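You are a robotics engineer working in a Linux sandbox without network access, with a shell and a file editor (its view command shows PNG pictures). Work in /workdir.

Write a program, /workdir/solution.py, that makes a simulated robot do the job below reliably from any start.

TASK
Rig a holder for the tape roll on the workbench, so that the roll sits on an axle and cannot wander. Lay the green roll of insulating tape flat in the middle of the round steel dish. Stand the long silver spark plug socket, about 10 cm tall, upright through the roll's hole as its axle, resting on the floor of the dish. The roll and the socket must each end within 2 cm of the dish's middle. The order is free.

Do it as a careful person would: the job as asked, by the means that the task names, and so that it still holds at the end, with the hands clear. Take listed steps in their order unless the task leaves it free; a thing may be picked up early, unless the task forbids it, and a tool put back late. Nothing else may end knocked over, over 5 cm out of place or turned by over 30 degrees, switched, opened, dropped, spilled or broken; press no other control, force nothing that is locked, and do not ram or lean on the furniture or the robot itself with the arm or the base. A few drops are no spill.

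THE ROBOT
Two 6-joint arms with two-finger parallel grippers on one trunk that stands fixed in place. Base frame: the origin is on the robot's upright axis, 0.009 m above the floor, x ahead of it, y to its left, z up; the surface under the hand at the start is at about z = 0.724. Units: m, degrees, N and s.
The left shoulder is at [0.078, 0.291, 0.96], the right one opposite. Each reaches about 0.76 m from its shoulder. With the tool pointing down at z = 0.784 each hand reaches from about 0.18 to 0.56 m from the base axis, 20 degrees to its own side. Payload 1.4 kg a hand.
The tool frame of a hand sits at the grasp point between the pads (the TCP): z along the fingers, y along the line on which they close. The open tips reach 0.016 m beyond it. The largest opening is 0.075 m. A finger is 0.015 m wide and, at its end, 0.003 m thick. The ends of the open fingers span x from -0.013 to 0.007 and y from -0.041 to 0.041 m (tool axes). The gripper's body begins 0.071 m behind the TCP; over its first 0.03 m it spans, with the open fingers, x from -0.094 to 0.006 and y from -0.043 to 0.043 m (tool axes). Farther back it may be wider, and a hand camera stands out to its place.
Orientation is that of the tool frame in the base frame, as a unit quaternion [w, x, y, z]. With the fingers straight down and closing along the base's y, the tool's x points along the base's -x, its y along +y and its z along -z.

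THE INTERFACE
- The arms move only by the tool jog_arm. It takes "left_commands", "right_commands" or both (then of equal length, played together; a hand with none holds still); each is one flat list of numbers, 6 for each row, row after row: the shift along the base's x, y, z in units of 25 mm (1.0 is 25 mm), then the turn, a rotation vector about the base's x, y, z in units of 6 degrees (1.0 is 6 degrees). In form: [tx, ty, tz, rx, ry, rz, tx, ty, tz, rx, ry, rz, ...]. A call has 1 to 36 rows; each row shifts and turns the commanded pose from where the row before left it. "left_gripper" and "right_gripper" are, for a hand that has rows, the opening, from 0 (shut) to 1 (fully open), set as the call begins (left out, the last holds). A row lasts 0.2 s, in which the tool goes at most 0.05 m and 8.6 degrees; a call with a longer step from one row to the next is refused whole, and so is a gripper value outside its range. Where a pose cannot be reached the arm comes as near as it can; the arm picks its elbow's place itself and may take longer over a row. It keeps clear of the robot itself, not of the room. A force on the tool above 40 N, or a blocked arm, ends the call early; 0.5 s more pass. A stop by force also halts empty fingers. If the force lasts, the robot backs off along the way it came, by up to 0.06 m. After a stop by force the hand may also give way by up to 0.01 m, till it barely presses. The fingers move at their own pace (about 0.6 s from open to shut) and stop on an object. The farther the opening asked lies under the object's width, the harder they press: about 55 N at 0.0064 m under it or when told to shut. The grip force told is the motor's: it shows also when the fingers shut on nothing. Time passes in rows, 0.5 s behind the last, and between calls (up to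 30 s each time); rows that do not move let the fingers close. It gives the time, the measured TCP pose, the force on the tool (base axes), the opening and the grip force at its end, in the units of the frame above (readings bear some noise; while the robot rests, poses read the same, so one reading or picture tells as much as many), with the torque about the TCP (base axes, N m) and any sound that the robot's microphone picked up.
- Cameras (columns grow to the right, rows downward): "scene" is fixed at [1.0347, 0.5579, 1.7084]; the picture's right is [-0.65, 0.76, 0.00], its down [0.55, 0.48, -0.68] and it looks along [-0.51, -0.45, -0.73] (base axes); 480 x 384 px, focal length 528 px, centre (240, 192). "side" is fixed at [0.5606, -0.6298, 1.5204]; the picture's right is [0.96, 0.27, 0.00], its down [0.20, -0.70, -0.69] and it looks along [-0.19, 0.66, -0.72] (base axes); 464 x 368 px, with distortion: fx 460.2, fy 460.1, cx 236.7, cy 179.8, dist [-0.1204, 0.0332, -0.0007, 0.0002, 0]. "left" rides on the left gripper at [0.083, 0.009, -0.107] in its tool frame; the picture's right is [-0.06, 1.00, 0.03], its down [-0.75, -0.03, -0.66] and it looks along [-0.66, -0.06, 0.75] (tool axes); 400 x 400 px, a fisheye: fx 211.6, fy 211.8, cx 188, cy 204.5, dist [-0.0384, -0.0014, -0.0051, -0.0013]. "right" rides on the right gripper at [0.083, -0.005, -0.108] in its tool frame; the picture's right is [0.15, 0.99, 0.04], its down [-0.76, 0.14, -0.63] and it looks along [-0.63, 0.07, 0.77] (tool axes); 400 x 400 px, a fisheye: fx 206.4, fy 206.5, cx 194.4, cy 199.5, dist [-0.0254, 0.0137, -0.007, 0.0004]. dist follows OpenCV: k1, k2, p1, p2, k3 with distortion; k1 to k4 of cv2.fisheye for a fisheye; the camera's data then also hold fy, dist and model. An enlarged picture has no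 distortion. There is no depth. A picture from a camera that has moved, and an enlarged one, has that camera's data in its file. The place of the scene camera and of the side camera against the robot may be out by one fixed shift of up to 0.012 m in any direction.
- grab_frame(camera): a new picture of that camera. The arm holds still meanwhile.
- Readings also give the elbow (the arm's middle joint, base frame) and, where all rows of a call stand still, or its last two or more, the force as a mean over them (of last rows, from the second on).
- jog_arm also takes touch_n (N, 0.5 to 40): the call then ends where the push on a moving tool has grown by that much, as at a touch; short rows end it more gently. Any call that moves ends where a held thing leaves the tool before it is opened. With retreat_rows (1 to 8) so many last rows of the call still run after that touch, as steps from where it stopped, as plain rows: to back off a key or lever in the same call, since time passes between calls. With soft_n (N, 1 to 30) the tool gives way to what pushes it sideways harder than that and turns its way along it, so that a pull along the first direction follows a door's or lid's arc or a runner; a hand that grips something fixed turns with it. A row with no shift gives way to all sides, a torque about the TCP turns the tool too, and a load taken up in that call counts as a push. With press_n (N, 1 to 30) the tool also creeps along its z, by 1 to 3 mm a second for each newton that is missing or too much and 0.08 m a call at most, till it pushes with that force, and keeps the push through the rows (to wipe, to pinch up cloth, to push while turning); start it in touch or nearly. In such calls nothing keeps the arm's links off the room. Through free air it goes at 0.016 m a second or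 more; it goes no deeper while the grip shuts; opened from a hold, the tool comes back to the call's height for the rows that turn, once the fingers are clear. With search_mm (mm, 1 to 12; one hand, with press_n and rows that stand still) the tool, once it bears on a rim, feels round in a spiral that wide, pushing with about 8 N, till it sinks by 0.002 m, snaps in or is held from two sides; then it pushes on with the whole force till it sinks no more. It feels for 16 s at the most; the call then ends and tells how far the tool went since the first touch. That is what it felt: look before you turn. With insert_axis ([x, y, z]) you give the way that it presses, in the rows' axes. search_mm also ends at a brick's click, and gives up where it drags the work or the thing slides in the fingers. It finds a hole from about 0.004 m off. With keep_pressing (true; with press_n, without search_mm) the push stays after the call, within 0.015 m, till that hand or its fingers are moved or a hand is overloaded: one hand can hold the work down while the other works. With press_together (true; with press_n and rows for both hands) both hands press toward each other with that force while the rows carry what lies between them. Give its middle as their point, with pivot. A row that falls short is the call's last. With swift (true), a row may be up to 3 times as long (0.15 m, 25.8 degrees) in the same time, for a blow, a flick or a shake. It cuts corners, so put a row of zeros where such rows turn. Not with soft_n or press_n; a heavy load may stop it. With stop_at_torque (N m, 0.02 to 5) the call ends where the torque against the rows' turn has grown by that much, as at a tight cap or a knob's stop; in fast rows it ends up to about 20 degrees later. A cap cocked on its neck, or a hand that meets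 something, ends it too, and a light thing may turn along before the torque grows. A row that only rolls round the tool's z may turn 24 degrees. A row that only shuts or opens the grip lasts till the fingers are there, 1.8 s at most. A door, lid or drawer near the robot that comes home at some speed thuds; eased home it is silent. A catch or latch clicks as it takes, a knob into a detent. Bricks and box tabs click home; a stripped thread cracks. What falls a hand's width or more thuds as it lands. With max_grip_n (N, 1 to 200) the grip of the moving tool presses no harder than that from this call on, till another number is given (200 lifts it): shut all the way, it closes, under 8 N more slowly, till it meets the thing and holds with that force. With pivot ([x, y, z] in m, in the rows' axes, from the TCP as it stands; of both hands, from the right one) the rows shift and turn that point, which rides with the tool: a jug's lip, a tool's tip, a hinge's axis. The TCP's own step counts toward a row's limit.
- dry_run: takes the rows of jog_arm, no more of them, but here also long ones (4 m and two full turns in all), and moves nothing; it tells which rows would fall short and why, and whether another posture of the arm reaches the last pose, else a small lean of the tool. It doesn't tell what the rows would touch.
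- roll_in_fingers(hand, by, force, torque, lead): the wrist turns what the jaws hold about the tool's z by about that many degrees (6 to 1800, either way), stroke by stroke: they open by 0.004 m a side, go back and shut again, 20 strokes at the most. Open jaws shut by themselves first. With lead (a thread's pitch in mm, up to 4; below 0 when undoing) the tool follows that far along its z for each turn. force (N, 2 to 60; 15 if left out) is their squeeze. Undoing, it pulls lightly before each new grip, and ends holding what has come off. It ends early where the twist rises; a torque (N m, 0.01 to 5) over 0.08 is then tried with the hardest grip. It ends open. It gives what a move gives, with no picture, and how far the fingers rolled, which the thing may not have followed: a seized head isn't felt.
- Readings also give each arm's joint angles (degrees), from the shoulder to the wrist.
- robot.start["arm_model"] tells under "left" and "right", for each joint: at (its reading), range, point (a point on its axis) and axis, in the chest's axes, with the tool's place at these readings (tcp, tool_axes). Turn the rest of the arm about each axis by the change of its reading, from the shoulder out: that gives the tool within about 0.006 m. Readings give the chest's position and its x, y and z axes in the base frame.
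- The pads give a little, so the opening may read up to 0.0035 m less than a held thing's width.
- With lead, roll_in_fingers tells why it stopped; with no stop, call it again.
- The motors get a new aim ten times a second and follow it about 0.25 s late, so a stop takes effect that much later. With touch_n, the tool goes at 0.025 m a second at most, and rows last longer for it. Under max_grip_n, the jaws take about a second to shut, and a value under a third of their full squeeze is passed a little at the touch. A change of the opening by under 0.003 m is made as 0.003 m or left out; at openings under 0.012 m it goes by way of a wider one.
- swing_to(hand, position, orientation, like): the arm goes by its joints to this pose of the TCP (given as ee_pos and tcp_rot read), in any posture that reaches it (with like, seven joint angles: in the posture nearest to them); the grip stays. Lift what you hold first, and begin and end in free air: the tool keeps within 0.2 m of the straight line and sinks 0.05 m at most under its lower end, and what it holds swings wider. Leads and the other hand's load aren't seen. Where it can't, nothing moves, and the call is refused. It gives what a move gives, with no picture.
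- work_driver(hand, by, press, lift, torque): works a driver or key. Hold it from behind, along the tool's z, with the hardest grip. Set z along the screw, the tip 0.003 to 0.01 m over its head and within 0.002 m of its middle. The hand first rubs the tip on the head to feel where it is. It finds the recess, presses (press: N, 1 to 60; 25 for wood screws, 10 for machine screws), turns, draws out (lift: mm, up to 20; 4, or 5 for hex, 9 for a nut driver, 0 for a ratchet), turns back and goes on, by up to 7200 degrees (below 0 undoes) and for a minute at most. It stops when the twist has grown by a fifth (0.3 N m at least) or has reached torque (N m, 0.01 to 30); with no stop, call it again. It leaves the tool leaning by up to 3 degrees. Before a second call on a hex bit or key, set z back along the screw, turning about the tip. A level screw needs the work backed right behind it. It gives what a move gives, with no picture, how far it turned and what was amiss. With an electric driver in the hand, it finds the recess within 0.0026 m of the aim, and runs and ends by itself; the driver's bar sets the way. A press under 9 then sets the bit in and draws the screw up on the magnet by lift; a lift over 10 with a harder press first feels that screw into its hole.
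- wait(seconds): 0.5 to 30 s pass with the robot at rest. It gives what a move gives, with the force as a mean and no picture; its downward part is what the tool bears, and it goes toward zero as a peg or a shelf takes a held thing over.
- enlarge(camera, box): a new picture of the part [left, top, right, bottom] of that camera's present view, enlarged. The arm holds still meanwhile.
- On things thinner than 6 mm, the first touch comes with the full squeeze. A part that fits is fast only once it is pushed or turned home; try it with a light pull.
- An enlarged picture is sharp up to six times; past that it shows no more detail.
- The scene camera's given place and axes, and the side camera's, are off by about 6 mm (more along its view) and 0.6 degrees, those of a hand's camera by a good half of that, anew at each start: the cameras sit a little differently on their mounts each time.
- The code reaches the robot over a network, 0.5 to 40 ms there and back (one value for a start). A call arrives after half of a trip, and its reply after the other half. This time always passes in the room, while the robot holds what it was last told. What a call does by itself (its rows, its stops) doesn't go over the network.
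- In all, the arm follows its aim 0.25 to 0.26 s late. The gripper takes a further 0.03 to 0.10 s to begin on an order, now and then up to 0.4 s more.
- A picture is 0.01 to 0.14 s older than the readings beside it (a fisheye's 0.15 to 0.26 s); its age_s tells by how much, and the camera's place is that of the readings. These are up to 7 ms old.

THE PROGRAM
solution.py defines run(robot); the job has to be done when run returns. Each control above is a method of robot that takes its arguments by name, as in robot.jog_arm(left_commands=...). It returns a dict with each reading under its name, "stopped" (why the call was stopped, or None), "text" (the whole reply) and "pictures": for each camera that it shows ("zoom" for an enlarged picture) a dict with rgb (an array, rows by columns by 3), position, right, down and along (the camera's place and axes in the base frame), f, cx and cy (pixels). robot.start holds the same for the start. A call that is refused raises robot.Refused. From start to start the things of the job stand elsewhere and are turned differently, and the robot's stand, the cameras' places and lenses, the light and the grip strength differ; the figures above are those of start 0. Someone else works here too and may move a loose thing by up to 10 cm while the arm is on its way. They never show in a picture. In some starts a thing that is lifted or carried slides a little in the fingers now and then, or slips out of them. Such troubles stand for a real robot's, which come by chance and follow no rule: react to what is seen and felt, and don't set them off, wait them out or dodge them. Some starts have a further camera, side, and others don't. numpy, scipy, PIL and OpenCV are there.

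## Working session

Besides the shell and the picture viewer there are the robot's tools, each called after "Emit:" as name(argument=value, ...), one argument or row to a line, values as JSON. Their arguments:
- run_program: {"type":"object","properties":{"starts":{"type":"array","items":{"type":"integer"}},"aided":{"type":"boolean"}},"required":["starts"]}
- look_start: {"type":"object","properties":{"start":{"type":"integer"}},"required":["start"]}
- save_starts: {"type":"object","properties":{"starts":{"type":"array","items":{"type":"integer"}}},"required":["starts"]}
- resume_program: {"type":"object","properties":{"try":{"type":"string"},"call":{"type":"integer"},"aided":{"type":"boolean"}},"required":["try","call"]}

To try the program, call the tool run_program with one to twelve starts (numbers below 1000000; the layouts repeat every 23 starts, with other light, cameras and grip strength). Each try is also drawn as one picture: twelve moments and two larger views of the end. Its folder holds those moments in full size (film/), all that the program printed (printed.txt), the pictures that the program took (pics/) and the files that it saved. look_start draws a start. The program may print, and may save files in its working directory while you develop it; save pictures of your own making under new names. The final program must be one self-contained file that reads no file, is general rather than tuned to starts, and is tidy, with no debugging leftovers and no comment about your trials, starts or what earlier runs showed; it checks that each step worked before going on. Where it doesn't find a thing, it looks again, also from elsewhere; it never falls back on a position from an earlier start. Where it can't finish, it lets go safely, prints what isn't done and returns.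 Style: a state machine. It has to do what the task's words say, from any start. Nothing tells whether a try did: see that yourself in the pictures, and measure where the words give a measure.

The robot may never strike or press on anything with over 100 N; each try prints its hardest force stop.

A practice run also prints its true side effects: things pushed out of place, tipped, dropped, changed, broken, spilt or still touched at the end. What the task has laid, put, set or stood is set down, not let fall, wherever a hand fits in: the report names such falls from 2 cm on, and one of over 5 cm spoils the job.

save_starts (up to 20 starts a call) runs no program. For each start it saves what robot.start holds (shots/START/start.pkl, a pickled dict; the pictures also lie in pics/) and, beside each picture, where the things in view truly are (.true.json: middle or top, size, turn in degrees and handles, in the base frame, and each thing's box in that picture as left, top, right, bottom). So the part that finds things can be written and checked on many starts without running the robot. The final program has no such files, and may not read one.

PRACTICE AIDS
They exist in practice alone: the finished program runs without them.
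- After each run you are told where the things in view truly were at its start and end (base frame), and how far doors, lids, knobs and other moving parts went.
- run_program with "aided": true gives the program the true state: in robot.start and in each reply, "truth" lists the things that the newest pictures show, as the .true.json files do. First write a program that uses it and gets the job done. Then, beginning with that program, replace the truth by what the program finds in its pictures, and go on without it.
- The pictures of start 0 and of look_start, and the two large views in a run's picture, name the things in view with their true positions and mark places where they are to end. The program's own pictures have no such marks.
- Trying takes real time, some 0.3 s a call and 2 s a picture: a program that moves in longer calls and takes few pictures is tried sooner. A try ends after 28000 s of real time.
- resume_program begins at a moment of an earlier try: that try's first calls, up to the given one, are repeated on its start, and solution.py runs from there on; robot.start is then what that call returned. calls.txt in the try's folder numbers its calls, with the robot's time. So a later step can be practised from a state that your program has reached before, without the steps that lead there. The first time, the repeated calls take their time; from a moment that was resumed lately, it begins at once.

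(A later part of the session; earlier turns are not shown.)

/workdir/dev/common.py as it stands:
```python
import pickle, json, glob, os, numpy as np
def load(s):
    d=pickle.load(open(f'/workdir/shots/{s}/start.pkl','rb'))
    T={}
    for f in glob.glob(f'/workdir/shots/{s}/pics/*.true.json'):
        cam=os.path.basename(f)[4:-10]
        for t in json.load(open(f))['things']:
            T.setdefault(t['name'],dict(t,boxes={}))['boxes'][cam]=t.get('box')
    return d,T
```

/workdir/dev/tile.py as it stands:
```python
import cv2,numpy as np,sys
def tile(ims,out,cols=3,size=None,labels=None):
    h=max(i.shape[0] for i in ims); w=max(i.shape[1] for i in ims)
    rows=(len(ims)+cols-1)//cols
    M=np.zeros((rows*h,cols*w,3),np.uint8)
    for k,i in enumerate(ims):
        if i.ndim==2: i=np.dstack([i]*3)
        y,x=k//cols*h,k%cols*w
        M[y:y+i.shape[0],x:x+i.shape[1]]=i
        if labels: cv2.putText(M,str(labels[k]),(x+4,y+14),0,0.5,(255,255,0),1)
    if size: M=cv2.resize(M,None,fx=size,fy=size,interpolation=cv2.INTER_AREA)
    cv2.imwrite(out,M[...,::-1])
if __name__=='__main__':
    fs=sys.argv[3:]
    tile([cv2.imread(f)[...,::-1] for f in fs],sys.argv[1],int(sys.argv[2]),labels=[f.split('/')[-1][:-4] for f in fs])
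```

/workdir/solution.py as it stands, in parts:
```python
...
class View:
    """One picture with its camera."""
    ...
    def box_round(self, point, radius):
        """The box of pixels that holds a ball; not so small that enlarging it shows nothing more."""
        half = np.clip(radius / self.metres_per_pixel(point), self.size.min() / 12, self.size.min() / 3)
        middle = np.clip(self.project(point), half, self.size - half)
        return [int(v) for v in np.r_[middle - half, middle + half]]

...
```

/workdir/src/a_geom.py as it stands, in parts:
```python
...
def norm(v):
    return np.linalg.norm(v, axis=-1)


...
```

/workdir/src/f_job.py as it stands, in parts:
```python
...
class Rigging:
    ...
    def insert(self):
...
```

```bash
cd /workdir && for s in 4 6 7 11; do echo START $s; grep -v " fit " runs/012_start$s/log.txt | grep -B7 -A3 "held thing left" | grep -v PRINT | cut -c1-210; done
```

```text
START 4
 71       mv l [ 0.524 -0.028  0.91 ] lean 42 [-0.2  0.  -0.7] [ 0.2  0.1 -0. ] [1.4, -0.2, 4.0] 0.0749
 72       mv l [ 0.524 -0.028  0.902] lean 42 [-0.4  0.4 -0.1] [ 0.2  0.1 -0. ] [-1.2, 0.7, 1.2] 0.0749
 73       mv l [ 0.524 -0.028  0.895] lean 42 [ 0.1  0.4 -0.7] [-0.  -0.2  0. ] [1.6, -2.0, 1.6] 0.0749
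 74       mv l [ 0.524 -0.028  0.887] lean 42 [ 0.2 -0.2 -1.1] [-0.  -0.1  0. ] [0.1, 0.5, 1.6] 0.0749
 75       mv l [ 0.524 -0.028  0.881] lean 42 [-0.3  0.1 -1.2] [-0.  -0.1  0. ] [0.2, 0.0, 1.5] 0.0749
 75   lower gap -2.2 i[0.455, 0.185, 0.828]t0 s[0.456, 0.184, 0.825]t0 s[0.517, -0.036, 0.854]t0
 76   grip 0.0259
 77   !! stopped in row 5 (left hand): the held thing left the tool; the commanded pose is now the measured one {'stopped in row 5 (left hand)': 'the held thing left the tool; the commanded pose is now the meas
 77 == WITHDRAW i[0.455, 0.185, 0.828]t0 s[0.456, 0.184, 0.825]t0 s[0.507, -0.028, 0.854]t0
 78   grip 0.0749
START 6
 96       mv r [0.433 0.035 0.913] lean 62 [-0.  -0.2 -1.2] [-0.1  0.1  0. ] [-1.8, -1.5, 1.6] 0.0749
 97       mv r [0.433 0.035 0.904] lean 62 [-0.4 -1.  -0.9] [-0.1  0.2  0. ] [0.2, 1.1, 2.7] 0.0749
 98       mv r [0.433 0.035 0.896] lean 62 [ 0.5 -0.6 -0.8] [-0.1  0.2  0. ] [0.3, 0.7, 2.1] 0.0749
 99       mv r [0.433 0.035 0.889] lean 62 [ 0.5 -0.2 -0.6] [ 0.  -0.  -0.1] [0.2, 0.4, 2.6] 0.0749
100       mv r [0.433 0.035 0.881] lean 62 [ 0.6 -0.3  1. ] [ 0.  -0.  -0.1] [0.7, 1.2, 1.8] 0.0749
100   lower gap 0.0 i[0.662, -0.011, 0.827]t0 s[0.661, -0.013, 0.824]t0 s[0.431, 0.038, 0.853]t0
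101   grip 0.0259
102   !! stopped in row 5 (right hand): the held thing left the tool; the commanded pose is now the measured one {'stopped in row 5 (right hand)': 'the held thing left the tool; the commanded pose is now the me
102 == WITHDRAW i[0.662, -0.011, 0.827]t0 s[0.661, -0.013, 0.824]t0 s[0.422, 0.03, 0.853]t0
103   grip 0.0749
104       mv r [ 0.394 -0.299  0.966] lean 1 [ 0.2  0.7 -0.1] [ 0.1  0.1 -0.3] [-3.4, 1.1, -0.8] 0.0749
START 7
 22       mv r [ 0.416 -0.743  0.831] lean 36 [-1.1 -0.4  1.5] [ 0.1  0.2 -0.1] [0.8, -0.5, 2.1] 0.0751
 23       mv r [ 0.416 -0.743  0.825] lean 36 [-0.1  0.3 -1.6] [-0.   0.1  0.1] [-1.0, 1.1, 2.1] 0.0751
 24       mv r [ 0.416 -0.743  0.817] lean 36 [-0.7  0.2 -1.1] [-0.   0.1  0.1] [-0.3, -0.7, 2.6] 0.0751
 25       mv r [ 0.416 -0.743  0.809] lean 36 [-0.3 -0.4 -0.2] [-0.   0.1  0.1] [-1.6, 2.5, 1.4] 0.0751
 26       mv r [ 0.416 -0.743  0.801] lean 36 [ 0.1 -0.4  0.3] [ 0.  -0.2 -0.2] [0.4, -0.8, 1.5] 0.0751
 26   lower gap 0.2 i[0.426, -0.753, 0.794]t0 s[0.634, -0.35, 0.806]t0 s[0.335, -0.578, 0.834]t0
 27   grip 0.0626
 28   !! stopped in row 7 (right hand): the held thing left the tool; the commanded pose is now the measured one {'stopped in row 7 (right hand)': 'the held thing left the tool; the commanded pose is now the me
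 28 == WITHDRAW i[0.427, -0.736, 0.794]t0 s[0.634, -0.35, 0.806]t0 s[0.335, -0.578, 0.834]t0
 29   grip 0.0751
 30       mv r [ 0.417 -0.741  0.942] lean 36 [-0.7  0.2  1.6] [ 0.1  0.1 -0.1] [-7.3, 9.6, -2.7] 0.0751
--
103       mv r [ 0.324 -0.573  0.885] lean 40 [ 0.3  0.4 -1.2] [-0.1  0.  -0.1] [0.4, -0.3, 1.2] 0.0745
104       mv r [ 0.324 -0.573  0.877] lean 40 [ 0.7 -0.2  0.5] [-0.1 -0.1 -0.1] [0.1, 0.4, 1.5] 0.0745
105       mv r [ 0.324 -0.573  0.87 ] lean 40 [-0.7 -0.4 -0.4] [ 0.   0.1 -0.3] [2.3, -2.5, 1.9] 0.0745
106       mv r [ 0.324 -0.573  0.863] lean 40 [ 0.2 -0.6  0.1] [-0.3 -0.1 -0.1] [0.0, -0.4, 1.7] 0.0745
107       mv r [ 0.324 -0.573  0.86 ] lean 40 [0.1 0.  0.5] [-0.2 -0.   0.2] [0.9, 0.3, 1.8] 0.0745
107   lower gap -0.5 i[0.638, -0.349, 0.808]t0 s[0.634, -0.35, 0.806]t0 s[0.335, -0.578, 0.834]t0
108   grip 0.0286
109   !! stopped in row 5 (right hand): the held thing left the tool; the commanded pose is now the measured one {'stopped in row 5 (right hand)': 'the held thing left the tool; the commanded pose is now the me
109 == WITHDRAW i[0.638, -0.349, 0.808]t0 s[0.634, -0.35, 0.806]t0 s[0.327, -0.571, 0.834]t0
110   grip 0.0748
111       mv r [ 0.158 -0.537  1.013] lean 1 [ 0.5  0.8 -2.4] [ 0.7  0.1 -0.3] [-1.3, 1.9, -2.1] 0.0748
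START 11
 77       mv l [0.254 0.342 0.807] lean 0 [-0.5  0.4 -0.5] [-0.   0.1 -0.2] [-0.3, -0.2, 3.4] 0.075
 78       mv l [0.254 0.342 0.799] lean 0 [-1.   0.1  0.8] [-0.1  0.3 -0.2] [-1.0, -0.9, 1.9] 0.075
 79       mv l [0.254 0.342 0.793] lean 0 [ 0.5  0.6 -0.2] [ 0.1 -0.1 -0.3] [-0.2, -0.2, 2.0] 0.075
 80       mv l [0.254 0.342 0.786] lean 0 [-0.4  0.2 -0.1] [ 0.2 -0.4  0.1] [-1.7, -0.1, 3.3] 0.075
 81       mv l [0.254 0.342 0.78 ] lean 0 [-2.7 -0.3 -1.7] [-0.1  0.5  0.3] [1.5, 0.4, 0.3] 0.075
 81   lower gap -2.7 i[0.533, 0.534, 0.732]t0 s[0.528, 0.531, 0.729]t0 s[0.254, 0.347, 0.755]t0
 82   grip 0.0264
 83   !! stopped in row 5 (left hand): the held thing left the tool; the commanded pose is now the measured one {'stopped in row 5 (left hand)': 'the held thing left the tool; the commanded pose is now the meas
 83 == WITHDRAW i[0.533, 0.534, 0.732]t0 s[0.528, 0.531, 0.729]t0 s[0.286, 0.237, 0.721]t90
 84   grip 0.0748
 85       mv l [0.311 0.354 0.99 ] lean 0 [-0.1 -0.7 -1.4] [-0.1  0.5 -0.1] [1.4, 0.7, 0.6] 0.0748
```

```bash
cd /workdir && python - <<'E'
import pickle
for s,i,h in((4,77,'left'),(6,102,'right'),(7,28,'right'),(7,109,'right'),(11,83,'left')):
    st,rec=pickle.load(open(f'runs/012_start{s}/rec.pkl','rb'))
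    import numpy as np
    np.set_printoptions(precision=1,suppress=True,linewidth=200)
    for j in (i-2,i-1):
        n,k,r=rec[j]
        print(s,j+1,r['clock'],r[h+'_ee_pos'],r[h+'_opening'],r[h+'_finger_force'],[ (x,r[x]) for x in r if 'sound' in x or 'heard' in x])
    print(np.cumsum(np.reshape(k[h+'_commands'],(-1,6))[:,:3]*25,axis=0).T)
print(r['text'][:900])
E
ls runs/012_start11/film; sed -n 80,86p runs/012_start11/calls.txt | cut -c1-200
```

```text
4 76 74.4 [0.5227, -0.0312, 0.8714] 0.0259 53.0 []
4 77 76.3 [0.5277, -0.0337, 0.9623] 0.0 37.3 []
[[  2.8   4.    5.2   6.    6.3]
 [ -2.   -2.7  -3.4  -3.8  -4. ]
 [ 25.5  49.9  80.  104.4 108.8]]
6 101 91.7 [0.4383, 0.0326, 0.8737] 0.0259 56.3 []
6 102 93.8 [0.4435, 0.0374, 0.979] 0.0 38.0 []
[[  3.7   4.7   5.8   6.5   6.9   6.9]
 [  3.5   4.7   6.1   7.2   7.9   8. ]
 [ 22.7  45.4  76.4 107.5 130.3 138.6]]
7 27 23.2 [0.4234, -0.7455, 0.8037] 0.0626 26.1 []
7 28 25.3 [0.425, -0.7449, 0.9293] 0.0377 0.0 []
[[  3.2   3.1   2.8   2.5   2.2   1.8   1.4   1.4]
 [ -3.9  -3.8  -3.7  -3.5  -3.3  -3.1  -2.6  -2.6]
 [ 22.4  38.3  62.   90.  117.9 141.6 143.9 149.4]]
7 108 113.0 [0.334, -0.575, 0.8612] 0.0286 56.5 []
7 109 114.8 [0.3393, -0.5795, 0.9512] 0.0 43.1 []
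[[  3.6   4.7   5.7   6.2   6.4]
 [ -3.7  -5.3  -6.9  -8.   -8.3]
 [ 20.6  44.3  73.6  97.3 106.4]]
11 82 70.0 [0.2523, 0.3444, 0.7812] 0.0264 51.3 []
11 83 71.9 [0.2554, 0.3439, 0.872] 0.0 39.5 []
[[ 4.3  4.6  4.6  4.3  4.1]
 [ 1.   1.   1.   0.9  0.8]
 [13.8 35.8 63.1 85.3 93.7]]
clock: 71.9
left_ee_pos: [0.2554, 0.3439, 0.872]
left_tcp_rot: [-0.015, -0.117, 0.993, -0.018]
left_contact_force: [0.2, -0.3, 0.4]
left_ft_torque: [-0.02, 0.03, 0.03]
left_opening: 0.0
left_finger_force: 39.5
left_joint angles: [-14.0, 1.6, 0.0, 128.9, 51.5, 88.2, -0.6]
left_elbow: [0.0861, 0.3071, 1.2239]
right_ee_pos: [0.2749, -0.48, 0.9527]
right_tcp_rot: [0.164, 0.334, 0.926, -0.06]
right_contact_force: [0.6, 0.8, -0.3]
right_ft_torque: [-0.02, 0.0, 0.02]
right_opening: 0.075
right_finger_force: 0.0
right_joint angles: [-39.9, -6.9, 0.0, 117.2, 49.6, 90.0, -0.3]
right_elbow: [0.0509, -0.2922, 1.2219]
left joints allow a turn about the tool's z of: [120.0, -130.0]
chest position: [-0.0001, -0.0001, 0.96]
chest axes: [[1.0, 0.0, 0.0], [0.0, 1.0, 0.0], [0.0, 0.0, 1.0]]
stopped in row 5 (left hand): the held thing left the tool; the commanded pose is now the measured one
00_0s.png
01_3s.png
02_16s.png
03_42s.png
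04_54s.png
05_77s.png
06_94s.png
07_118s.png
08_138s.png
09_166s.png
10_191s.png
11_228s.png
80 67.0 s jog_arm
81 67.7 s jog_arm
82 70.0 s jog_arm
83 71.9 s jog_arm
84 74.2 s jog_arm
85 75.8 s jog_arm
86 75.8 s enlarge
```

View /workdir/runs/012_start11/film.png

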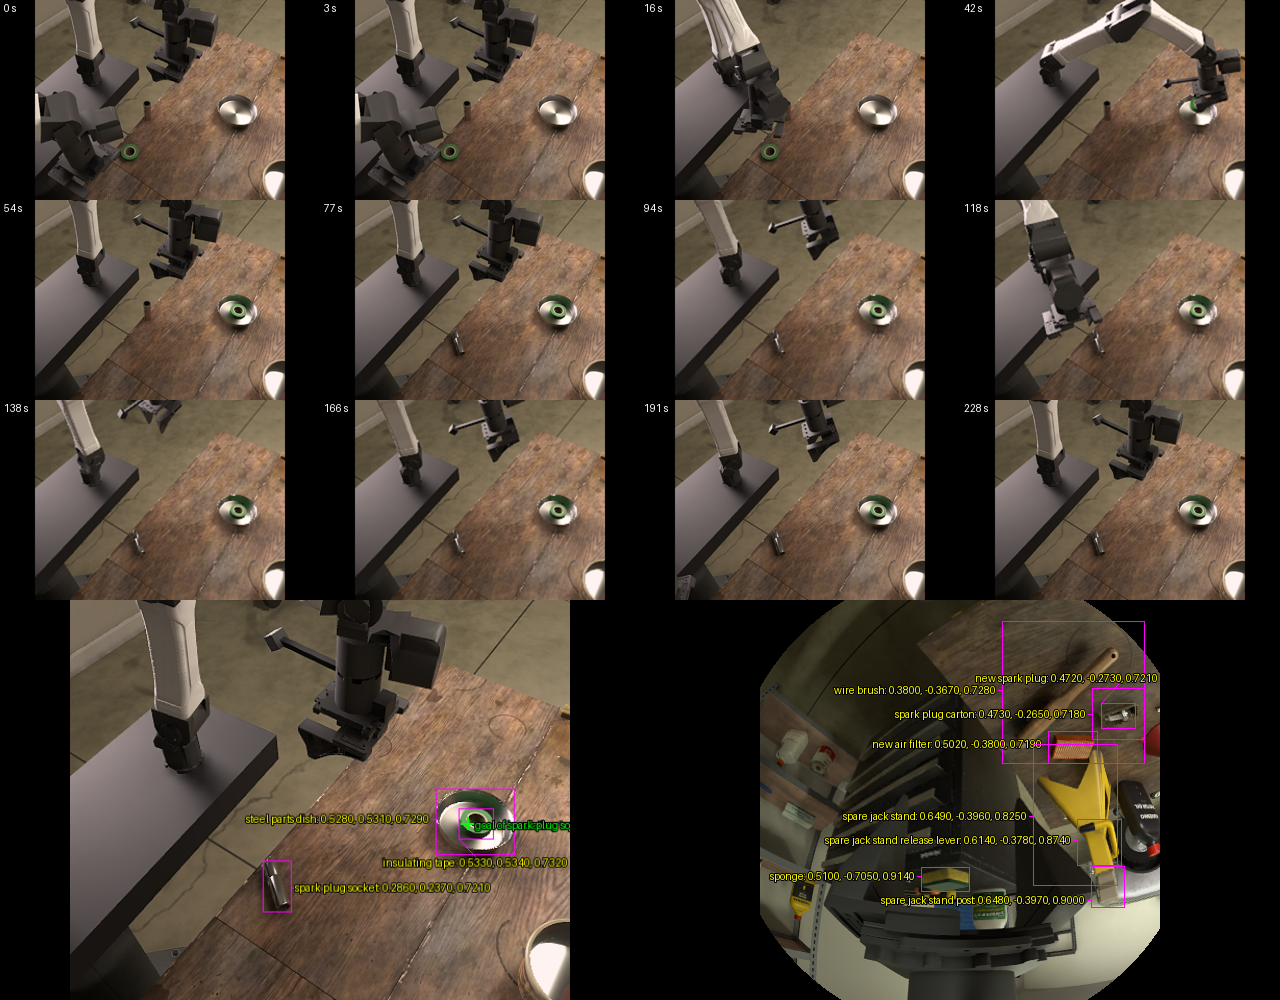

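```bash
cd /workdir && for s in 1 6 7; do echo START $s; grep -B7 "PRINT PICK: the hand's" runs/012_start$s/log.txt | head -$([ $s = 7 ] && echo 26 || echo 8) | cut -c1-190; done; echo; grep -B14 "PRINT INSERT" runs/012_start6/log.txt | head -15 | cut -c1-190;  grep -B5 -A3 "PRINT LAY" runs/012_start4/log.txt | cut -c1-250
```

```text
START 1
 53 == DECIDE i[0.718, 0.065, 0.73]t0 s[0.713, 0.066, 0.728]t0 s[0.567, 0.029, 0.753]t0
 54  job 0.57 socket left None
 54 == PICK i[0.718, 0.065, 0.73]t0 s[0.713, 0.066, 0.728]t0 s[0.567, 0.029, 0.753]t0
 55       mv l [0.491 0.068 0.878] lean 62 [ 0.3 -0.8 -0.5] [0.2 0.7 0.1] [-1.8, 0.4, 1.1] 0.075
 58     fit socket 0.29 [0.13 0.29 0.36 0.39 0.29 0.84 0.31 0.63 0.01 0.4  0.01] at [ 0.724 -0.016  0.721] moved [ 39. -15. -11.] [-1.3 -2.7]
 58     fit socket 0.32 [0.05 0.45 0.29 0.5  0.51 0.05 0.11 0.5  0.94 0.   0.12] at [0.61  0.039 0.734] moved [ 20.  -3. -10.] [ 6.2 -5.2]
 59     fit socket 0.27 [0.11 0.38 0.2  0.41 0.28 0.58 0.33 0.57 0.02 0.31 0.01] at [0.633 0.028 0.734] moved [ 20.  -4. -10.] [ 0.9 -4.4]
 59 PRINT PICK: the hand's camera does not find the socket
START 6
 72       mv r [ 0.35  -0.047  0.987] lean 62 [ 1.  -0.1  3.1] [ 0.3 -0.5 -0.1] [2.7, 0.9, 2.1] 0.0749
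 75     fit socket 0.60 [0.63 0.71 0.45 0.41 0.61 0.84 0.77 0.37 0.71 0.57 0.46] at [0.434 0.04  0.799] moved [ 8.  8. -3.] [1.2 1. ]
 75     fit socket 0.60 [0.63 0.71 0.45 0.44 0.58 0.84 0.81 0.41 0.71 0.55 0.47] at [0.434 0.04  0.799] moved [-22. -25.   9.] [1.1 1. ]
 75     fit socket 0.61 [0.62 0.71 0.51 0.42 0.65 0.83 0.71 0.42 0.69 0.57 0.48] at [0.433 0.039 0.799] moved [ 40.  40. -15.] [1.2 0.9]
 75     fit socket 0.45 [0.64 0.23 0.07 0.51 0.51 0.88 0.85 0.44 0.62 0.02 0.6 ] at [0.456 0.066 0.791] moved [-32. -31.  12.] [ 0.  -1.1]
 76     fit socket 0.50 [0.59 0.67 0.11 0.47 0.42 0.63 0.86 0.01 0.66 0.75 0.02] at [0.433 0.039 0.815] moved [ 40.  37. -24.] [1.1 0.6]
 76     fit socket 0.50 [0.6  0.68 0.08 0.47 0.42 0.58 0.87 0.   0.62 0.78 0.01] at [0.435 0.042 0.815] moved [ -3.  -8. -12.] [0.6 0.2]
 76 PRINT PICK: the hand's camera does not find the socket
START 7
 82       mv r [ 0.324 -0.573  0.942] lean 42 [0.1 0.9 0.4] [-0.1 -0.1  0.2] [5.2, -3.5, 0.1] 0.0745
 83       mv r [ 0.324 -0.573  0.931] lean 42 [-0.8  0.  -1.1] [-0.2 -0.1 -0.3] [0.3, -0.4, 3.1] 0.0745
 85     fit socket 0.47 [0.49 0.24 0.16 0.55 0.75 0.88 0.29 0.87 0.16 0.55 0.82] at [ 0.325 -0.577  0.783] moved [-1. -2.  0.] [-0.3  0.8]
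 87     fit socket 0.47 [0.48 0.28 0.17 0.57 0.78 0.76 0.84 0.46 0.81 0.17 0.46] at [ 0.325 -0.576  0.783] moved [ 2. -2.  0.] [-0.3  0.7]
 87     fit socket 0.47 [0.48 0.25 0.22 0.53 0.83 0.85 0.45 0.82 0.13 0.32 0.73] at [ 0.322 -0.575  0.784] moved [ 17. -15. -11.] [0.6 0.1]
 87     fit socket 0.36 [0.38 0.05 0.16 0.49 0.48 0.85 0.36 0.58 0.59 0.43 0.51] at [ 0.302 -0.56   0.794] moved [ 16. -16. -13.] [ 3.9 -1.3]
 87     fit socket 0.47 [0.49 0.29 0.18 0.56 0.78 0.87 0.38 0.81 0.18 0.46 0.73] at [ 0.325 -0.577  0.783] moved [-13.  11.  12.] [-0.3  0.7]
 87 PRINT PICK: the hand's camera does not find the socket
--
120       mv r [ 0.316 -0.566  0.942] lean 40 [-0.8  0.3 -0.6] [-0.1  0.2  0.2] [2.7, -3.2, 0.3] 0.0748
121       mv r [ 0.316 -0.566  0.931] lean 40 [ 0.  -0.3  0.5] [ 0.2  0.  -0. ] [0.2, -0.5, 2.2] 0.0748
123     fit socket 0.53 [0.58 0.33 0.28 0.65 0.77 0.79 0.86 0.67 0.91 0.23 0.24] at [ 0.317 -0.567  0.783] moved [-0.  0. -0.] [ 0.3 -0.2]
125     fit socket 0.53 [0.59 0.29 0.34 0.64 0.76 0.87 0.68 0.91 0.33 0.24 0.72] at [ 0.317 -0.567  0.783] moved [-0.  0. -0.] [ 0.3 -0.3]
125     fit socket 0.54 [0.59 0.29 0.35 0.64 0.76 0.74 0.86 0.68 0.92 0.33 0.24] at [ 0.317 -0.567  0.783] moved [ 14. -12. -12.] [ 0.4 -0.3]
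125     fit socket 0.53 [0.59 0.3  0.36 0.62 0.75 0.71 0.82 0.73 0.93 0.3  0.24] at [ 0.317 -0.567  0.783] moved [ 30. -24. -24.] [ 0.3 -0.3]
125     fit socket 0.53 [0.59 0.29 0.34 0.64 0.77 0.72 0.86 0.67 0.92 0.32 0.23] at [ 0.317 -0.567  0.783] moved [-15.  13.  12.] [ 0.3 -0.3]
125 PRINT PICK: the hand's camera does not find the socket
--
135       mv r [ 0.316 -0.566  0.942] lean 40 [-1.5  0.8 -1.2] [0.3 0.3 0. ] [2.2, -0.4, 1.3] 0.0748
136       mv r [ 0.316 -0.566  0.931] lean 40 [ 0.7 -0.1  1.1] [-0.1 -0.  -0.2] [-3.6, 1.2, 1.2] 0.0748
138     fit socket 0.52 [0.57 0.28 0.31 0.61 0.78 0.8  0.86 0.68 0.93 0.28 0.21] at [ 0.317 -0.567  0.783] moved [-0.  1.  0.] [ 0.2 -0.1]
140     fit socket 0.52 [0.57 0.28 0.32 0.59 0.76 0.77 0.85 0.68 0.94 0.3  0.22] at [ 0.317 -0.567  0.783] moved [-0.  0.  0.] [ 0.1 -0.1]
140     fit socket 0.52 [0.57 0.28 0.32 0.58 0.76 0.77 0.84 0.68 0.94 0.29 0.22] at [ 0.317 -0.567  0.783] moved [ 15. -14. -12.] [ 0.2 -0.1]
140     fit socket 0.44 [0.47 0.15 0.19 0.61 0.73 0.74 0.75 0.62 0.92 0.22 0.09] at [ 0.31  -0.562  0.786] moved [ 23. -20. -22.] [ 2.5 -1.1]
140     fit socket 0.52 [0.57 0.28 0.32 0.61 0.76 0.79 0.75 0.76 0.91 0.29 0.24] at [ 0.317 -0.567  0.783] moved [-18.  15.  12.] [ 0.2 -0.3]
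140 PRINT PICK: the hand's camera does not find the socket

132     fit dish_o 0.57 [0.59 0.55] at [ 0.67  -0.012  0.803] moved [ 18.  -9. -12.] [-0.2  0.6]
132     fit dish_o 0.58 [0.59 0.56] at [ 0.671 -0.012  0.803] moved [-14.   6.  12.] [-0.3  0.6]
132     fit dish_o 0.41 [0.3  0.61] at [ 0.728 -0.062  0.775] moved [ 3.  4. -4.] [-4.2 -7.5]
132   correct dish offset [ 0.8  2.2 -6.8] skew [-1.  -0.7  1.8]
133       mv l [ 0.664 -0.01   0.991] lean 62 [4.2 1.1 8.6] [-0.3 -0.6 -0. ] [-7.3, 4.4, -3.6] 0.0259
134       mv l [ 0.666 -0.008  0.949] lean 62 [ -6.3   2.9 -18.3] [ 1.1  1.9 -0.1] [7.9, -3.1, -1.9] 0.0259
135       mv l [ 0.666 -0.008  0.949] lean 62 [ 0.8 -0.6  5.8] [-0.5 -0.5 -0.2] [11.8, -5.7, -1.4] 0.0259
136       mv l [ 0.666 -0.008  0.949] lean 62 [-2.2  1.  -5. ] [0.2 0.5 0.2] [-3.6, 0.8, -1.9] 0.0259
137       mv l [ 0.666 -0.008  0.949] lean 62 [-0.7  0.4  0.8] [0.1 0.2 0.2] [-8.9, 4.4, -3.8] 0.0259
139     fit tape_o 0.69 [0.85 0.63 0.71 0.54 0.31 0.7  0.8 ] at [ 0.664 -0.014  0.822] moved [-6. -5.  5.] [-0.1  0.7]
139   correct tape roll offset [-4.7 -2.6 -1.9] skew [-1.  -0.7  1.8]
139     fit dish_o 0.57 [0.59 0.54] at [ 0.668 -0.011  0.802] moved [ 0.  0. -1.] [0.3 0.3]
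139     fit shaft_ 0.37 [0.11 0.57 0.49 0.39] at [0.679 0.    0.866] moved [ 5.  4. -2.] [0.7 0.7]
139     fit shaft_ 0.33 [0.25 0.27 0.69 0.25] at [ 0.676 -0.008  0.865] moved [ 2. -4.  7.] [ 0.1 -3. ]
139 PRINT INSERT: the socket is not seen in the fingers
 47       mv r [0.463 0.184 0.833] lean 50 [0.8 1.6 3.7] [ 0.6 -0.4  0.1] [-1.4, -2.0, 3.1] 0.063
 48       mv r [0.463 0.184 0.83 ] lean 50 [2.1 1.8 6.1] [ 0.9 -0.7 -0.4] [-5.8, -7.7, 4.2] 0.063
 49       mv r [0.463 0.184 0.829] lean 50 [1.1 2.6 7.3] [ 0.7 -0.7 -0.1] [-0.9, -2.3, 3.8] 0.063
 49   lower gap 19.6 i[0.455, 0.184, 0.828]t1 s[0.456, 0.184, 0.825]t0 s[0.517, -0.036, 0.854]t0
 50   !! None {'right hand out of reach, approached as far as the arm can': "row 1 (row 1: the arm can't take that pose from this posture; short by 0.0 m and 3.0 degrees)"}
 50 PRINT LAY: the right arm stopped short: right hand out of reach, approached as far as the arm can
 50 == WITHDRAW i[0.455, 0.185, 0.828]t0 s[0.456, 0.184, 0.825]t0 s[0.517, -0.036, 0.854]t0
 51       mv r [0.464 0.187 0.963] lean 51 [ -4.6  -7.4 -25.4] [-0.1  0.1  0.1] [6.8, 7.1, -0.4] 0.0749
 52       mv r [0.46  0.179 0.963] lean 51 [-2.5 -1.2  7.6] [ 0.7 -0.6  0.1] [5.2, 5.8, 0.5] 0.0749
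```

```bash
cd /workdir && cat dev/lib.py; cat > dev/pic.py <<'E'
"""python dev/pic.py out cols run:call run:call ..."""
import pickle,sys,cv2,numpy as np
sys.path.insert(0,'/workdir/dev')
from tile import tile
ims=[];C={}
for a in sys.argv[3:]:
    r,c=a.split(':')
    if r not in C: C[r]=pickle.load(open(f'/workdir/runs/{r}/rec.pkl','rb'))[1]
    for p in C[r][int(c)-1][2]['pictures'].values(): ims.append(cv2.imdecode(p['rgb'],1)); break
tile(ims,sys.argv[1],int(sys.argv[2]),labels=sys.argv[3:])
E
python dev/pic.py /tmp/a.png 3 012_start1:57 012_start6:75 012_start7:85 012_start7:123 012_start6:139 012_start1:65
```

```text
import glob
from common import *
from tile import tile
for _f in sorted(glob.glob('/workdir/src/[a-y]_*.py')): exec(compile(open(_f).read(),_f,'exec'))
np.set_printoptions(linewidth=200,suppress=True,precision=4)
def draw(v,outline,b,im=None,col=(255,0,255),k=1):
    if im is None: im=cv2.resize(v.rgb.astype(np.uint8),None,fx=k,fy=k,interpolation=cv2.INTER_CUBIC)
    for p,_,_ in outline(b,v.eye):
        for u in (v.project(p)+.5)*k-.5:
            if np.abs(u).max()<5000: cv2.circle(im,(int(round(u[0])),int(round(u[1]))),0,col,-1)
    return im
def tscale(T):
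    T={t['name']:t for t in T.values()}
    d=T['steel parts dish']['size']; return (d[0]+d[1]+T['spark plug socket']['size'][2])/(0.1562+0.1522+0.1)
def tbody(t,s): return Body(t['centre'][:2]+[t['foot_top_z'][0]],UP,s)
NT,ND,NS='insulating tape','steel parts dish','spark plug socket'
def calibrate(items,make,x0,sig,iters=4,minmatch=.5):
    """items: (view, extra, guess, shift, tilt); make(x,extra)->outline"""
    x=np.array(x0,float); sig=np.ones(len(x))*sig
    for it in range(iters):
        A=np.diag(sig**-2.); bb=(np.array(x0)-x)/sig**2; res=[];B=[]
        for v,extra,g,sh,ti in items:
            o=make(x,extra); b=fit(v,o,g,sh,ti); B.append(b)
            if b.match<minmatch: continue
            e=Edges(v,o,b,6); spread=np.r_[np.ones(3)*sh,np.radians(np.ones(3)*ti)]
            wts=e.strength*np.exp(-e.place**2/(2*2.0**2)); k=wts.argmax(1); rows=np.arange(len(k)); w=wts[rows,k]; r=np.where(w>0,e.place[rows,k],0)
            J=np.array([np.sum((v.project(np.vstack([c[0] for c in make(x+d,extra)(b,v.eye)]))-e.pixels)*e.normals,1)/1e-5 for d in 1e-5*np.eye(len(x))]).T
            S=e.slope; Hpp=(S.T*w)@S+np.diag(spread**-2.); Hpx=(S.T*w)@J; gp=(S.T*w)@r-np.r_[b.foot-g.foot,np.cross(g.axis,b.axis)]/spread**2
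            K=np.linalg.solve(Hpp,Hpx).T
            A+=(J.T*w)@J-K@Hpx; bb+=(J.T*w)@r-K@gp; res.append((np.sqrt((w*r*r).sum()/w.sum()),b.match))
        x+=np.linalg.solve(A,bb); print(it,len(res),len(items),np.mean(res,0),(x*1000).round(2))
    return x,B
def hview(l):
    v=View(l['pic'])
    if l['cam'] in('left','right'): v.eye,v.axes=l['pos']+l['rot']@l['lens'],l['lens_axes']@l['rot'].T
    return vTraceback (most recent call last):
  File "/workdir/dev/pic.py", line 9, in <module>
    for p in C[r][int(c)-1][2]['pictures'].values(): ims.append(cv2.imdecode(p['rgb'],1)); break
             ~~~~~~~~~~~~~~~~~^^^^^^^^^^^^
KeyError: 'pictures'
```

```bash
cd /workdir && sed -i "s/    for p in C\[r\]\[int(c)-1\]\[2\]\['pictures'\]/    c=int(c)\n    while 'pictures' not in C[r][c-1][2]: c-=1\n    for p in C[r][c-1][2]['pictures']/" dev/pic.py; python dev/pic.py /tmp/a.png 3 012_start1:57 012_start6:75 012_start7:85 012_start7:123 012_start6:139 012_start1:72; sed -n '/59 PRINT/,/ 80 /p' runs/012_start1/log.txt | cut -c1-170 | grep -v "==" | head -24
```

```text
 59 PRINT PICK: the hand's camera does not find the socket
 60       mv l [0.314 0.114 0.954] lean 0 [ 1.9 -0.8 -4.3] [-0.5 -0.2  0.1] [-5.4, 1.3, -1.9] 0.075
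 61     fit dish_o 0.77 [0.86 0.6 ] at [0.706 0.066 0.707] moved [-0.  0. -0.] [ 0.5 -0.1]
 62     fit tape_o 0.87 [0.95 0.96 0.95 0.97 0.42 0.41 0.41] at [0.711 0.065 0.721] moved [ 0. -0.  0.] [ 0.  -0.1]
 63     fit socket 0.79 [0.89 0.78 0.19 0.66 0.86 0.98 0.99 0.96 0.98 0.96 0.94] at [0.56  0.027 0.706] moved [ 0. -0. -2.] [-0.6  0.9]
 63  things {'tape roll': array([0.711, 0.065, 0.72 ]), 'dish': array([0.706, 0.066, 0.708]), 'socket': array([0.56 , 0.027, 0.708])} 0.8991597134522493
 64  job 0.57 socket left None
 65       mv l [0.491 0.068 0.878] lean 62 [ 1.5 -0.9  2.7] [-0.1  0.   0.1] [-1.6, 0.3, 1.3] 0.075
 68     fit socket 0.37 [0.11 0.31 0.4  0.58 0.55 0.84 0.02 0.   0.62 0.81 0.4 ] at [ 0.728 -0.018  0.717] moved [ 43. -17. -14.] [ 5.1 -6.9]
 69     fit socket 0.35 [0.45 0.06 0.16 0.58 0.51 0.88 0.04 0.76 0.01 0.07 0.64] at [ 0.648 -0.007  0.68 ] moved [-15.   9.   9.] [-6.6 -1.6]
 69     fit socket 0.36 [0.63 0.07 0.05 0.35 0.46 0.63 0.8  0.04 0.04 0.58 0.64] at [0.609 0.011 0.691] moved [-18.   9.   8.] [-2.1 -0.7]
 69     fit socket 0.61 [0.69 0.55 0.52 0.14 0.55 0.96 0.97 0.9  0.87 0.88 0.59] at [0.556 0.037 0.708] moved [-2.  2.  0.] [ 0.5 -1.7]
 69     fit socket 0.62 [0.69 0.55 0.53 0.16 0.55 0.97 0.9  0.86 0.88 0.6  0.96] at [0.556 0.037 0.708] moved [ 33. -18. -12.] [ 0.5 -1.7]
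 69   correct socket offset [ 8.9  6.5 -3. ] skew [-2.  -1.   2.8]
 70       mv l [0.557 0.028 0.878] lean 62 [-0.1  0.3  0. ] [-0.  -0.1 -0. ] [-7.6, 4.0, 0.9] 0.075
 71     fit tape_o 0.87 [0.95 0.96 0.95 0.97 0.39 0.47 0.42] at [0.711 0.065 0.721] moved [ 0. -0.  0.] [ 0.  -0.1]
 72     fit dish_o 0.76 [0.85 0.6 ] at [0.706 0.066 0.707] moved [-0.  0. -0.] [ 0.5 -0.1]
 73       mv l [0.557 0.028 0.877] lean 62 [ 0.1  1.1 -0.9] [0.1 0.  0. ] [-3.0, 1.6, 0.5] 0.075
 75     fit socket 0.53 [0.37 0.39 0.33 0.66 0.64 0.89 0.76 0.77 0.71 0.63 0.77] at [0.559 0.024 0.706] moved [-1. -3. -2.] [ 3.  -3.1]
 75   correct socket offset [14.7 -3.3 -4.4] skew [-1.6 -3.1  2.2]
 76       mv l [0.557 0.028 0.818] lean 62 [ 0.2 -0.8  1. ] [-0.1 -0.  -0.2] [-1.6, 1.7, 1.4] 0.075
 77       mv l [0.557 0.028 0.812] lean 62 [ 1.1 -1.3  1.6] [-0.1 -0.4 -0.1] [0.0, 0.3, 2.2] 0.075
 78       mv l [0.557 0.028 0.806] lean 62 [-0.5 -0.4 -1.3] [ 0.2  0.3 -0.2] [-0.8, 1.1, 2.2] 0.075
 79       mv l [0.557 0.028 0.798] lean 62 [ 1.  -0.7  1.5] [-0.2 -0.2  0.1] [0.7, -0.1, 2.6] 0.075
```

View /tmp/a.png

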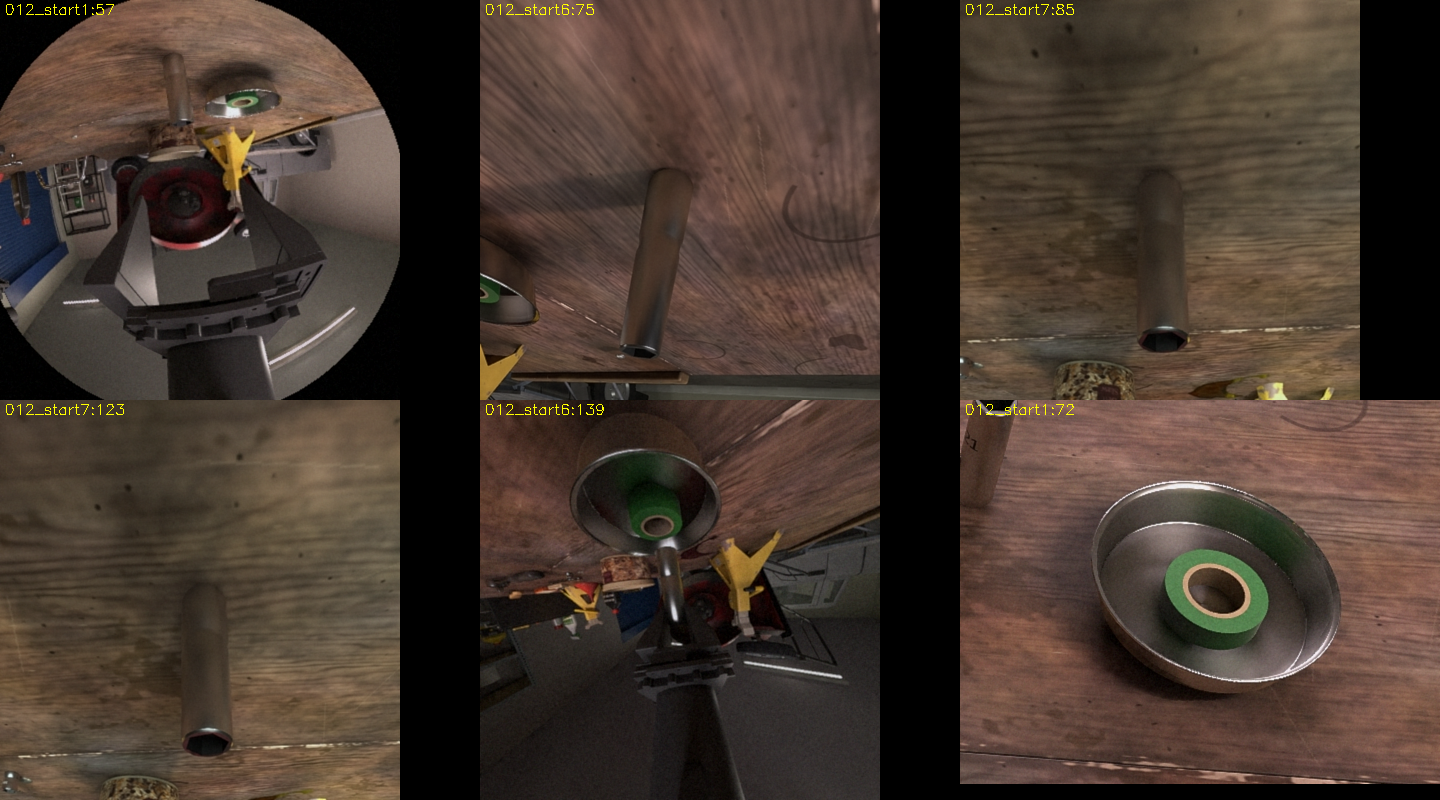

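```bash
cd /workdir && cat src/[a-e]_*.py > solution.py && cat >> solution.py <<'E'
def run(robot):
    print(list(robot.start))
    print([t for t in robot.start['truth'] if 'plug socket' in t['name']])
    r=robot.grab_frame(camera='scene'); v=View(r['pictures']['scene'])
    c=np.array([0.286,0.237,0.721])
    robot.enlarge(camera='scene',box=v.box_round(c,0.08))
    try:
        r=robot.grab_frame(camera='side'); v=View(r['pictures']['side'])
        robot.enlarge(camera='side',box=v.box_round(c,0.08))
    except Exception as e: print(e)
    r=robot.grab_frame(camera='left'); v=View(r['pictures']['left'])
    robot.enlarge(camera='left',box=v.box_round(c,0.08))
E
grep -n " mv l" runs/012_start11/log.txt | tail -8 | cut -c1-80
```

```text
96: 81       mv l [0.254 0.342 0.78 ] lean 0 [-2.7 -0.3 -1.7] [-0.1  0.5  0.3] [
103: 85       mv l [0.311 0.354 0.99 ] lean 0 [-0.1 -0.7 -1.4] [-0.1  0.5 -0.1] 
119:102       mv l [0.274 0.48  0.951] lean 20 [ 0.3 -0.9  2.8] [ 0.5 -0.5 -0.2]
151:125       mv l [0.34  0.3   0.951] lean 20 [ 0.6  1.2 -1.4] [-0.5 -0.1  0.1]
181:148       mv l [0.289 0.139 0.951] lean 20 [-0.5  1.  -1.1] [ 0.3 -0.2  0.2]
211:171       mv l [0.156 0.563 0.951] lean 20 [ 0.8 -0.   2.9] [-0.   0.1  0.2]
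244:194       mv l [0.274 0.48  0.951] lean 20 [-0.  -0.8 -6.3] [-0.5  0.5 -0.2]
370:287       mv l [0.311 0.354 0.99 ] lean 0 [-0.2  1.4  1.6] [0.  0.1 0. ] [-3
```

Emit:
resume_program(
  try="012_start11",
  call=149,
  aided=true,
)

```text
start 11: the program ran to its end; ended at 118 s after 6 calls; force stops 0; side effects: socket tipped; socket was dropped, not set down; spark plug socket was let fall 8 cm into its place; picture: runs/013_start11/film.png
truly, at the start (base frame, m): insulating tape middle [0.283, 0.191, 0.719], turned -9.0 degrees; steel parts dish middle [0.528, 0.531, 0.729], turned -175.0 degrees; spark plug socket middle [0.254, 0.347, 0.755], turned -11.0 degrees; ratchet middle [0.369, -0.061, 0.726], turned -116.0 degrees; socket middle [0.485, 0.035, 0.723], turned -150.0 degrees; extension bar middle [0.5, -0.098, 0.718], turned -85.0 degrees; new spark plug middle [0.472, -0.273, 0.721], turned -5.0 degrees; spark plug carton middle [0.473, -0.265, 0.718], turned -95.0 degrees; funnel middle [0.601, -0.155, 0.765], turned -112.0 degrees
truly, at the end (base frame, m): insulating tape middle [0.533, 0.534, 0.732], turned 82.0 degrees; steel parts dish middle [0.528, 0.531, 0.729], turned -175.0 degrees; spark plug socket middle [0.286, 0.237, 0.721], turned 50.0 degrees; wire brush middle [0.38, -0.367, 0.728], turned -67.0 degrees; socket middle [0.485, 0.035, 0.723], turned -150.0 degrees; sponge middle [0.51, -0.705, 0.914]; ratchet middle [0.369, -0.061, 0.726], turned -116.0 degrees; new air filter middle [0.502, -0.38, 0.719], turned -121.0 degrees; spare jack stand release lever middle [0.614, -0.378, 0.874], turned to -0.0 degrees (shut 0.0, open 48.0); new spark plug middle [0.472, -0.273, 0.721], turned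 -5.0 degrees; spark plug carton middle [0.473, -0.265, 0.718], turned -95.0 degrees; spare jack stand post middle [0.648, -0.397, 0.9], slid to -0.0 (shut 0.0, open 0.125); extension bar middle [0.5, -0.098, 0.718], turned -85.0 degrees; spare jack stand middle [0.649, -0.396, 0.825], turned -85.0 degrees
truly, parts that move: spare jack stand release lever turns from 0 (shut) to 48 (open) degrees: -0 at the start, -0 to -0 on the way, -0 at the end; spare jack stand post slides from 0 (shut) to 125 (open) mm: -0 at the start, -0 to -0 on the way, -0 at the end; jack stand release lever turns from 0 (shut) to 48 (open) degrees: -0 at the start, -0 to -0 on the way, -0 at the end; jack stand post slides from 0 (shut) to 125 (open) mm: 24.5 at the start, 24.5 to 24.5 on the way, 24.5 at the end
['stopped', 'text', 'clock', 'left_ee_pos', 'left_tcp_rot', 'left_contact_force', 'left_ft_torque', 'left_opening', 'left_finger_force', 'left_joint angles', 'left_elbow', 'right_ee_pos', 'right_tcp_rot', 'right_contact_force', 'right_ft_torque', 'right_opening', 'right_finger_force', 'right_joint angles', 'right_elbow', 'chest position', 'chest axes', '4.63 times; it has an f, cx and cy of its own', 'truth', 'pictures', 'arm_model']
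[{'name': 'spark plug socket', 'centre': [0.286, 0.237, 0.721], 'size': [0.027, 0.026, 0.091], 'yaw': 50.0, 'tilt': 90, 'foot_top_z': [0.703, 0.74]}]
```

```bash
cd /workdir && ls runs/013_start11/pics/*.png | sed 's/.*\///' | tr '\n' ' '; python dev/tile.py /tmp/a.png 3 $(ls runs/013_start11/pics/*zoom.png | tail -3)
```

```text
169_zoom.png 171_scene.png 172_zoom.png 173_side.png 174_zoom.png 175_left.png 176_zoom.png 
```

View /tmp/a.png

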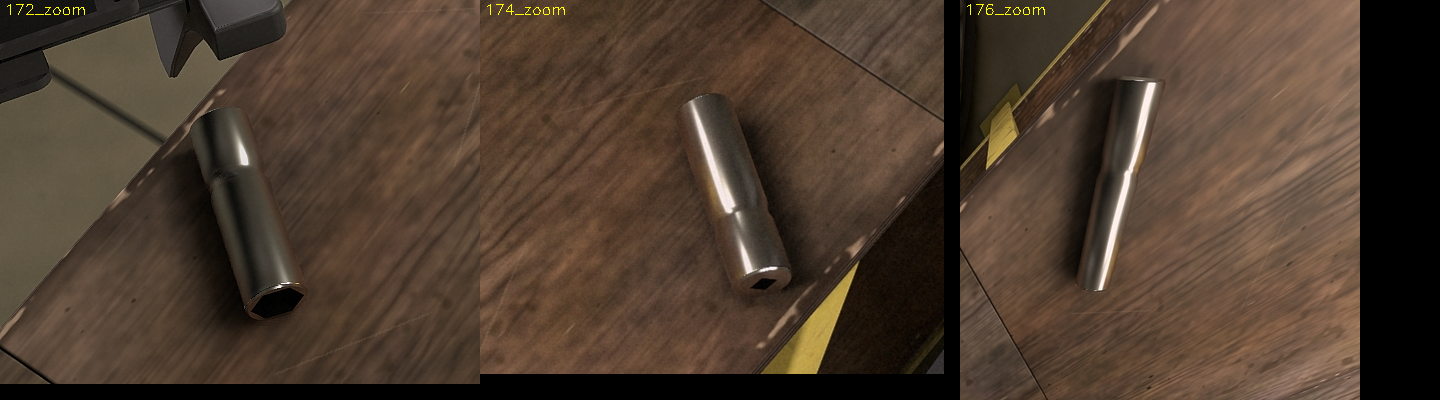

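```bash
cd /workdir && cat > dev/fits.py <<'E'
import re,glob,sys,numpy as np
np.set_printoptions(precision=2,suppress=True,linewidth=200)
what=sys.argv[1]; idx={'tape_o':0,'dish_o':1,'socket':2}[what]
rows=[]
for f in sorted(glob.glob('/workdir/runs/0*/log.txt')):
    if int(f.split('/')[3][:3])<int(sys.argv[2]): continue
    T=None
    for l in open(f):
        m=re.findall(r'[is]\[([-\d., ]+)\]t(\d+)',l)
        if len(m)==3: T=np.array(eval(m[idx][0])); tilt=int(m[idx][1])
        m=re.match(r' *(\d+) +fit '+what+r' ([\d.]+) \[(.*?)\] at \[(.*?)\]',l)
        if m and T is not None:
            ms=np.array(m[3].split(),float); p=np.array(m[4].split(),float)
            rows.append((f.split('/')[3],int(m[1]),float(m[2]),ms,np.linalg.norm((p-T)[:2])+(tilt>30)))
best={}
for r in rows:
    if r[:2] not in best or r[2]>best[r[:2]][2]: best[r[:2]]=r
g=(lambda r:r[3][-6:].mean()) if what=='socket' else (lambda r:r[3][0])
tr=sorted([r for r in best.values() if r[4]<0.035],key=lambda r:r[2]+g(r)); fa=sorted([r for r in best.values() if r[4]>=0.035],key=lambda r:-r[2]-g(r))
print(len(tr),len(fa))
for n,L in(('true',tr),('false',fa)):
    for r in L[:int(sys.argv[3])]: print(n,r[0],r[1],r[2],round(g(r),2),r[3][:5],round(r[4],3))
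E
python dev/fits.py socket 11 12
```

```text
141 176
true 012_start6 20 0.13 0.17 [0.11 0.08 0.02 0.08 0.32] 0.005
true 011_start0 37 0.24 0.1 [0.12 0.5  0.36 0.35 0.08] 0.021
true 012_start17 38 0.14 0.22 [0.03 0.06 0.19 0.27 0.14] 0.018
true 012_start17 78 0.25 0.18 [0.33 0.29 0.57 0.14 0.02] 0.017
true 012_start6 51 0.18 0.26 [0.14 0.11 0.13 0.25 0.16] 0.025
true 012_start8 19 0.2 0.25 [0.13 0.18 0.25 0.1  0.33] 0.012
true 012_start17 54 0.31 0.19 [0.37 0.46 0.42 0.26 0.16] 0.009
true 011_start0 19 0.36 0.3 [0.35 0.46 0.25 0.61 0.18] 0.015
true 012_start11 17 0.41 0.4 [0.08 0.8  0.48 0.24 0.44] 0.005
true 012_start11 21 0.42 0.39 [0.09 0.82 0.45 0.27 0.43] 0.003
true 012_start6 76 0.5 0.49 [0.59 0.67 0.11 0.47 0.42] 0.002
true 012_start11 18 0.53 0.5 [0.33 0.69 0.27 0.63 0.8 ] 0.004
false 012_start11 124 0.31 0.6 [0.09 0.13 0.26 0.33 0.44] 1.827
false 012_start11 146 0.35 0.53 [0.09 0.08 0.21 0.71 0.76] 1.288
false 012_start1 68 0.37 0.45 [0.11 0.31 0.4  0.58 0.55] 0.168
false 012_start11 168 0.33 0.47 [0.08 0.1  0.28 0.76 0.59] 1.288
false 012_start11 121 0.43 0.37 [0.34 0.81 0.16 0.13 0.52] 1.479
false 012_start11 120 0.39 0.36 [0.05 0.96 0.11 0.57 0.1 ] 1.417
false 012_start11 282 0.43 0.28 [0.43 0.95 0.23 0.19 0.17] 2.309
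false 012_start11 189 0.51 0.19 [0.93 0.96 0.16 0.21 0.14] 1.481
false 012_start11 192 0.51 0.18 [0.94 0.94 0.2  0.17 0.22] 1.479
false 012_start11 193 0.3 0.38 [0.15 0.21 0.44 0.4  0.39] 1.646
false 012_start11 135 0.26 0.42 [0.15 0.22 0.18 0.19 0.29] 1.325
false 012_start11 212 0.35 0.32 [0.63 0.26 0.21 0.15 0.34] 1.693
```

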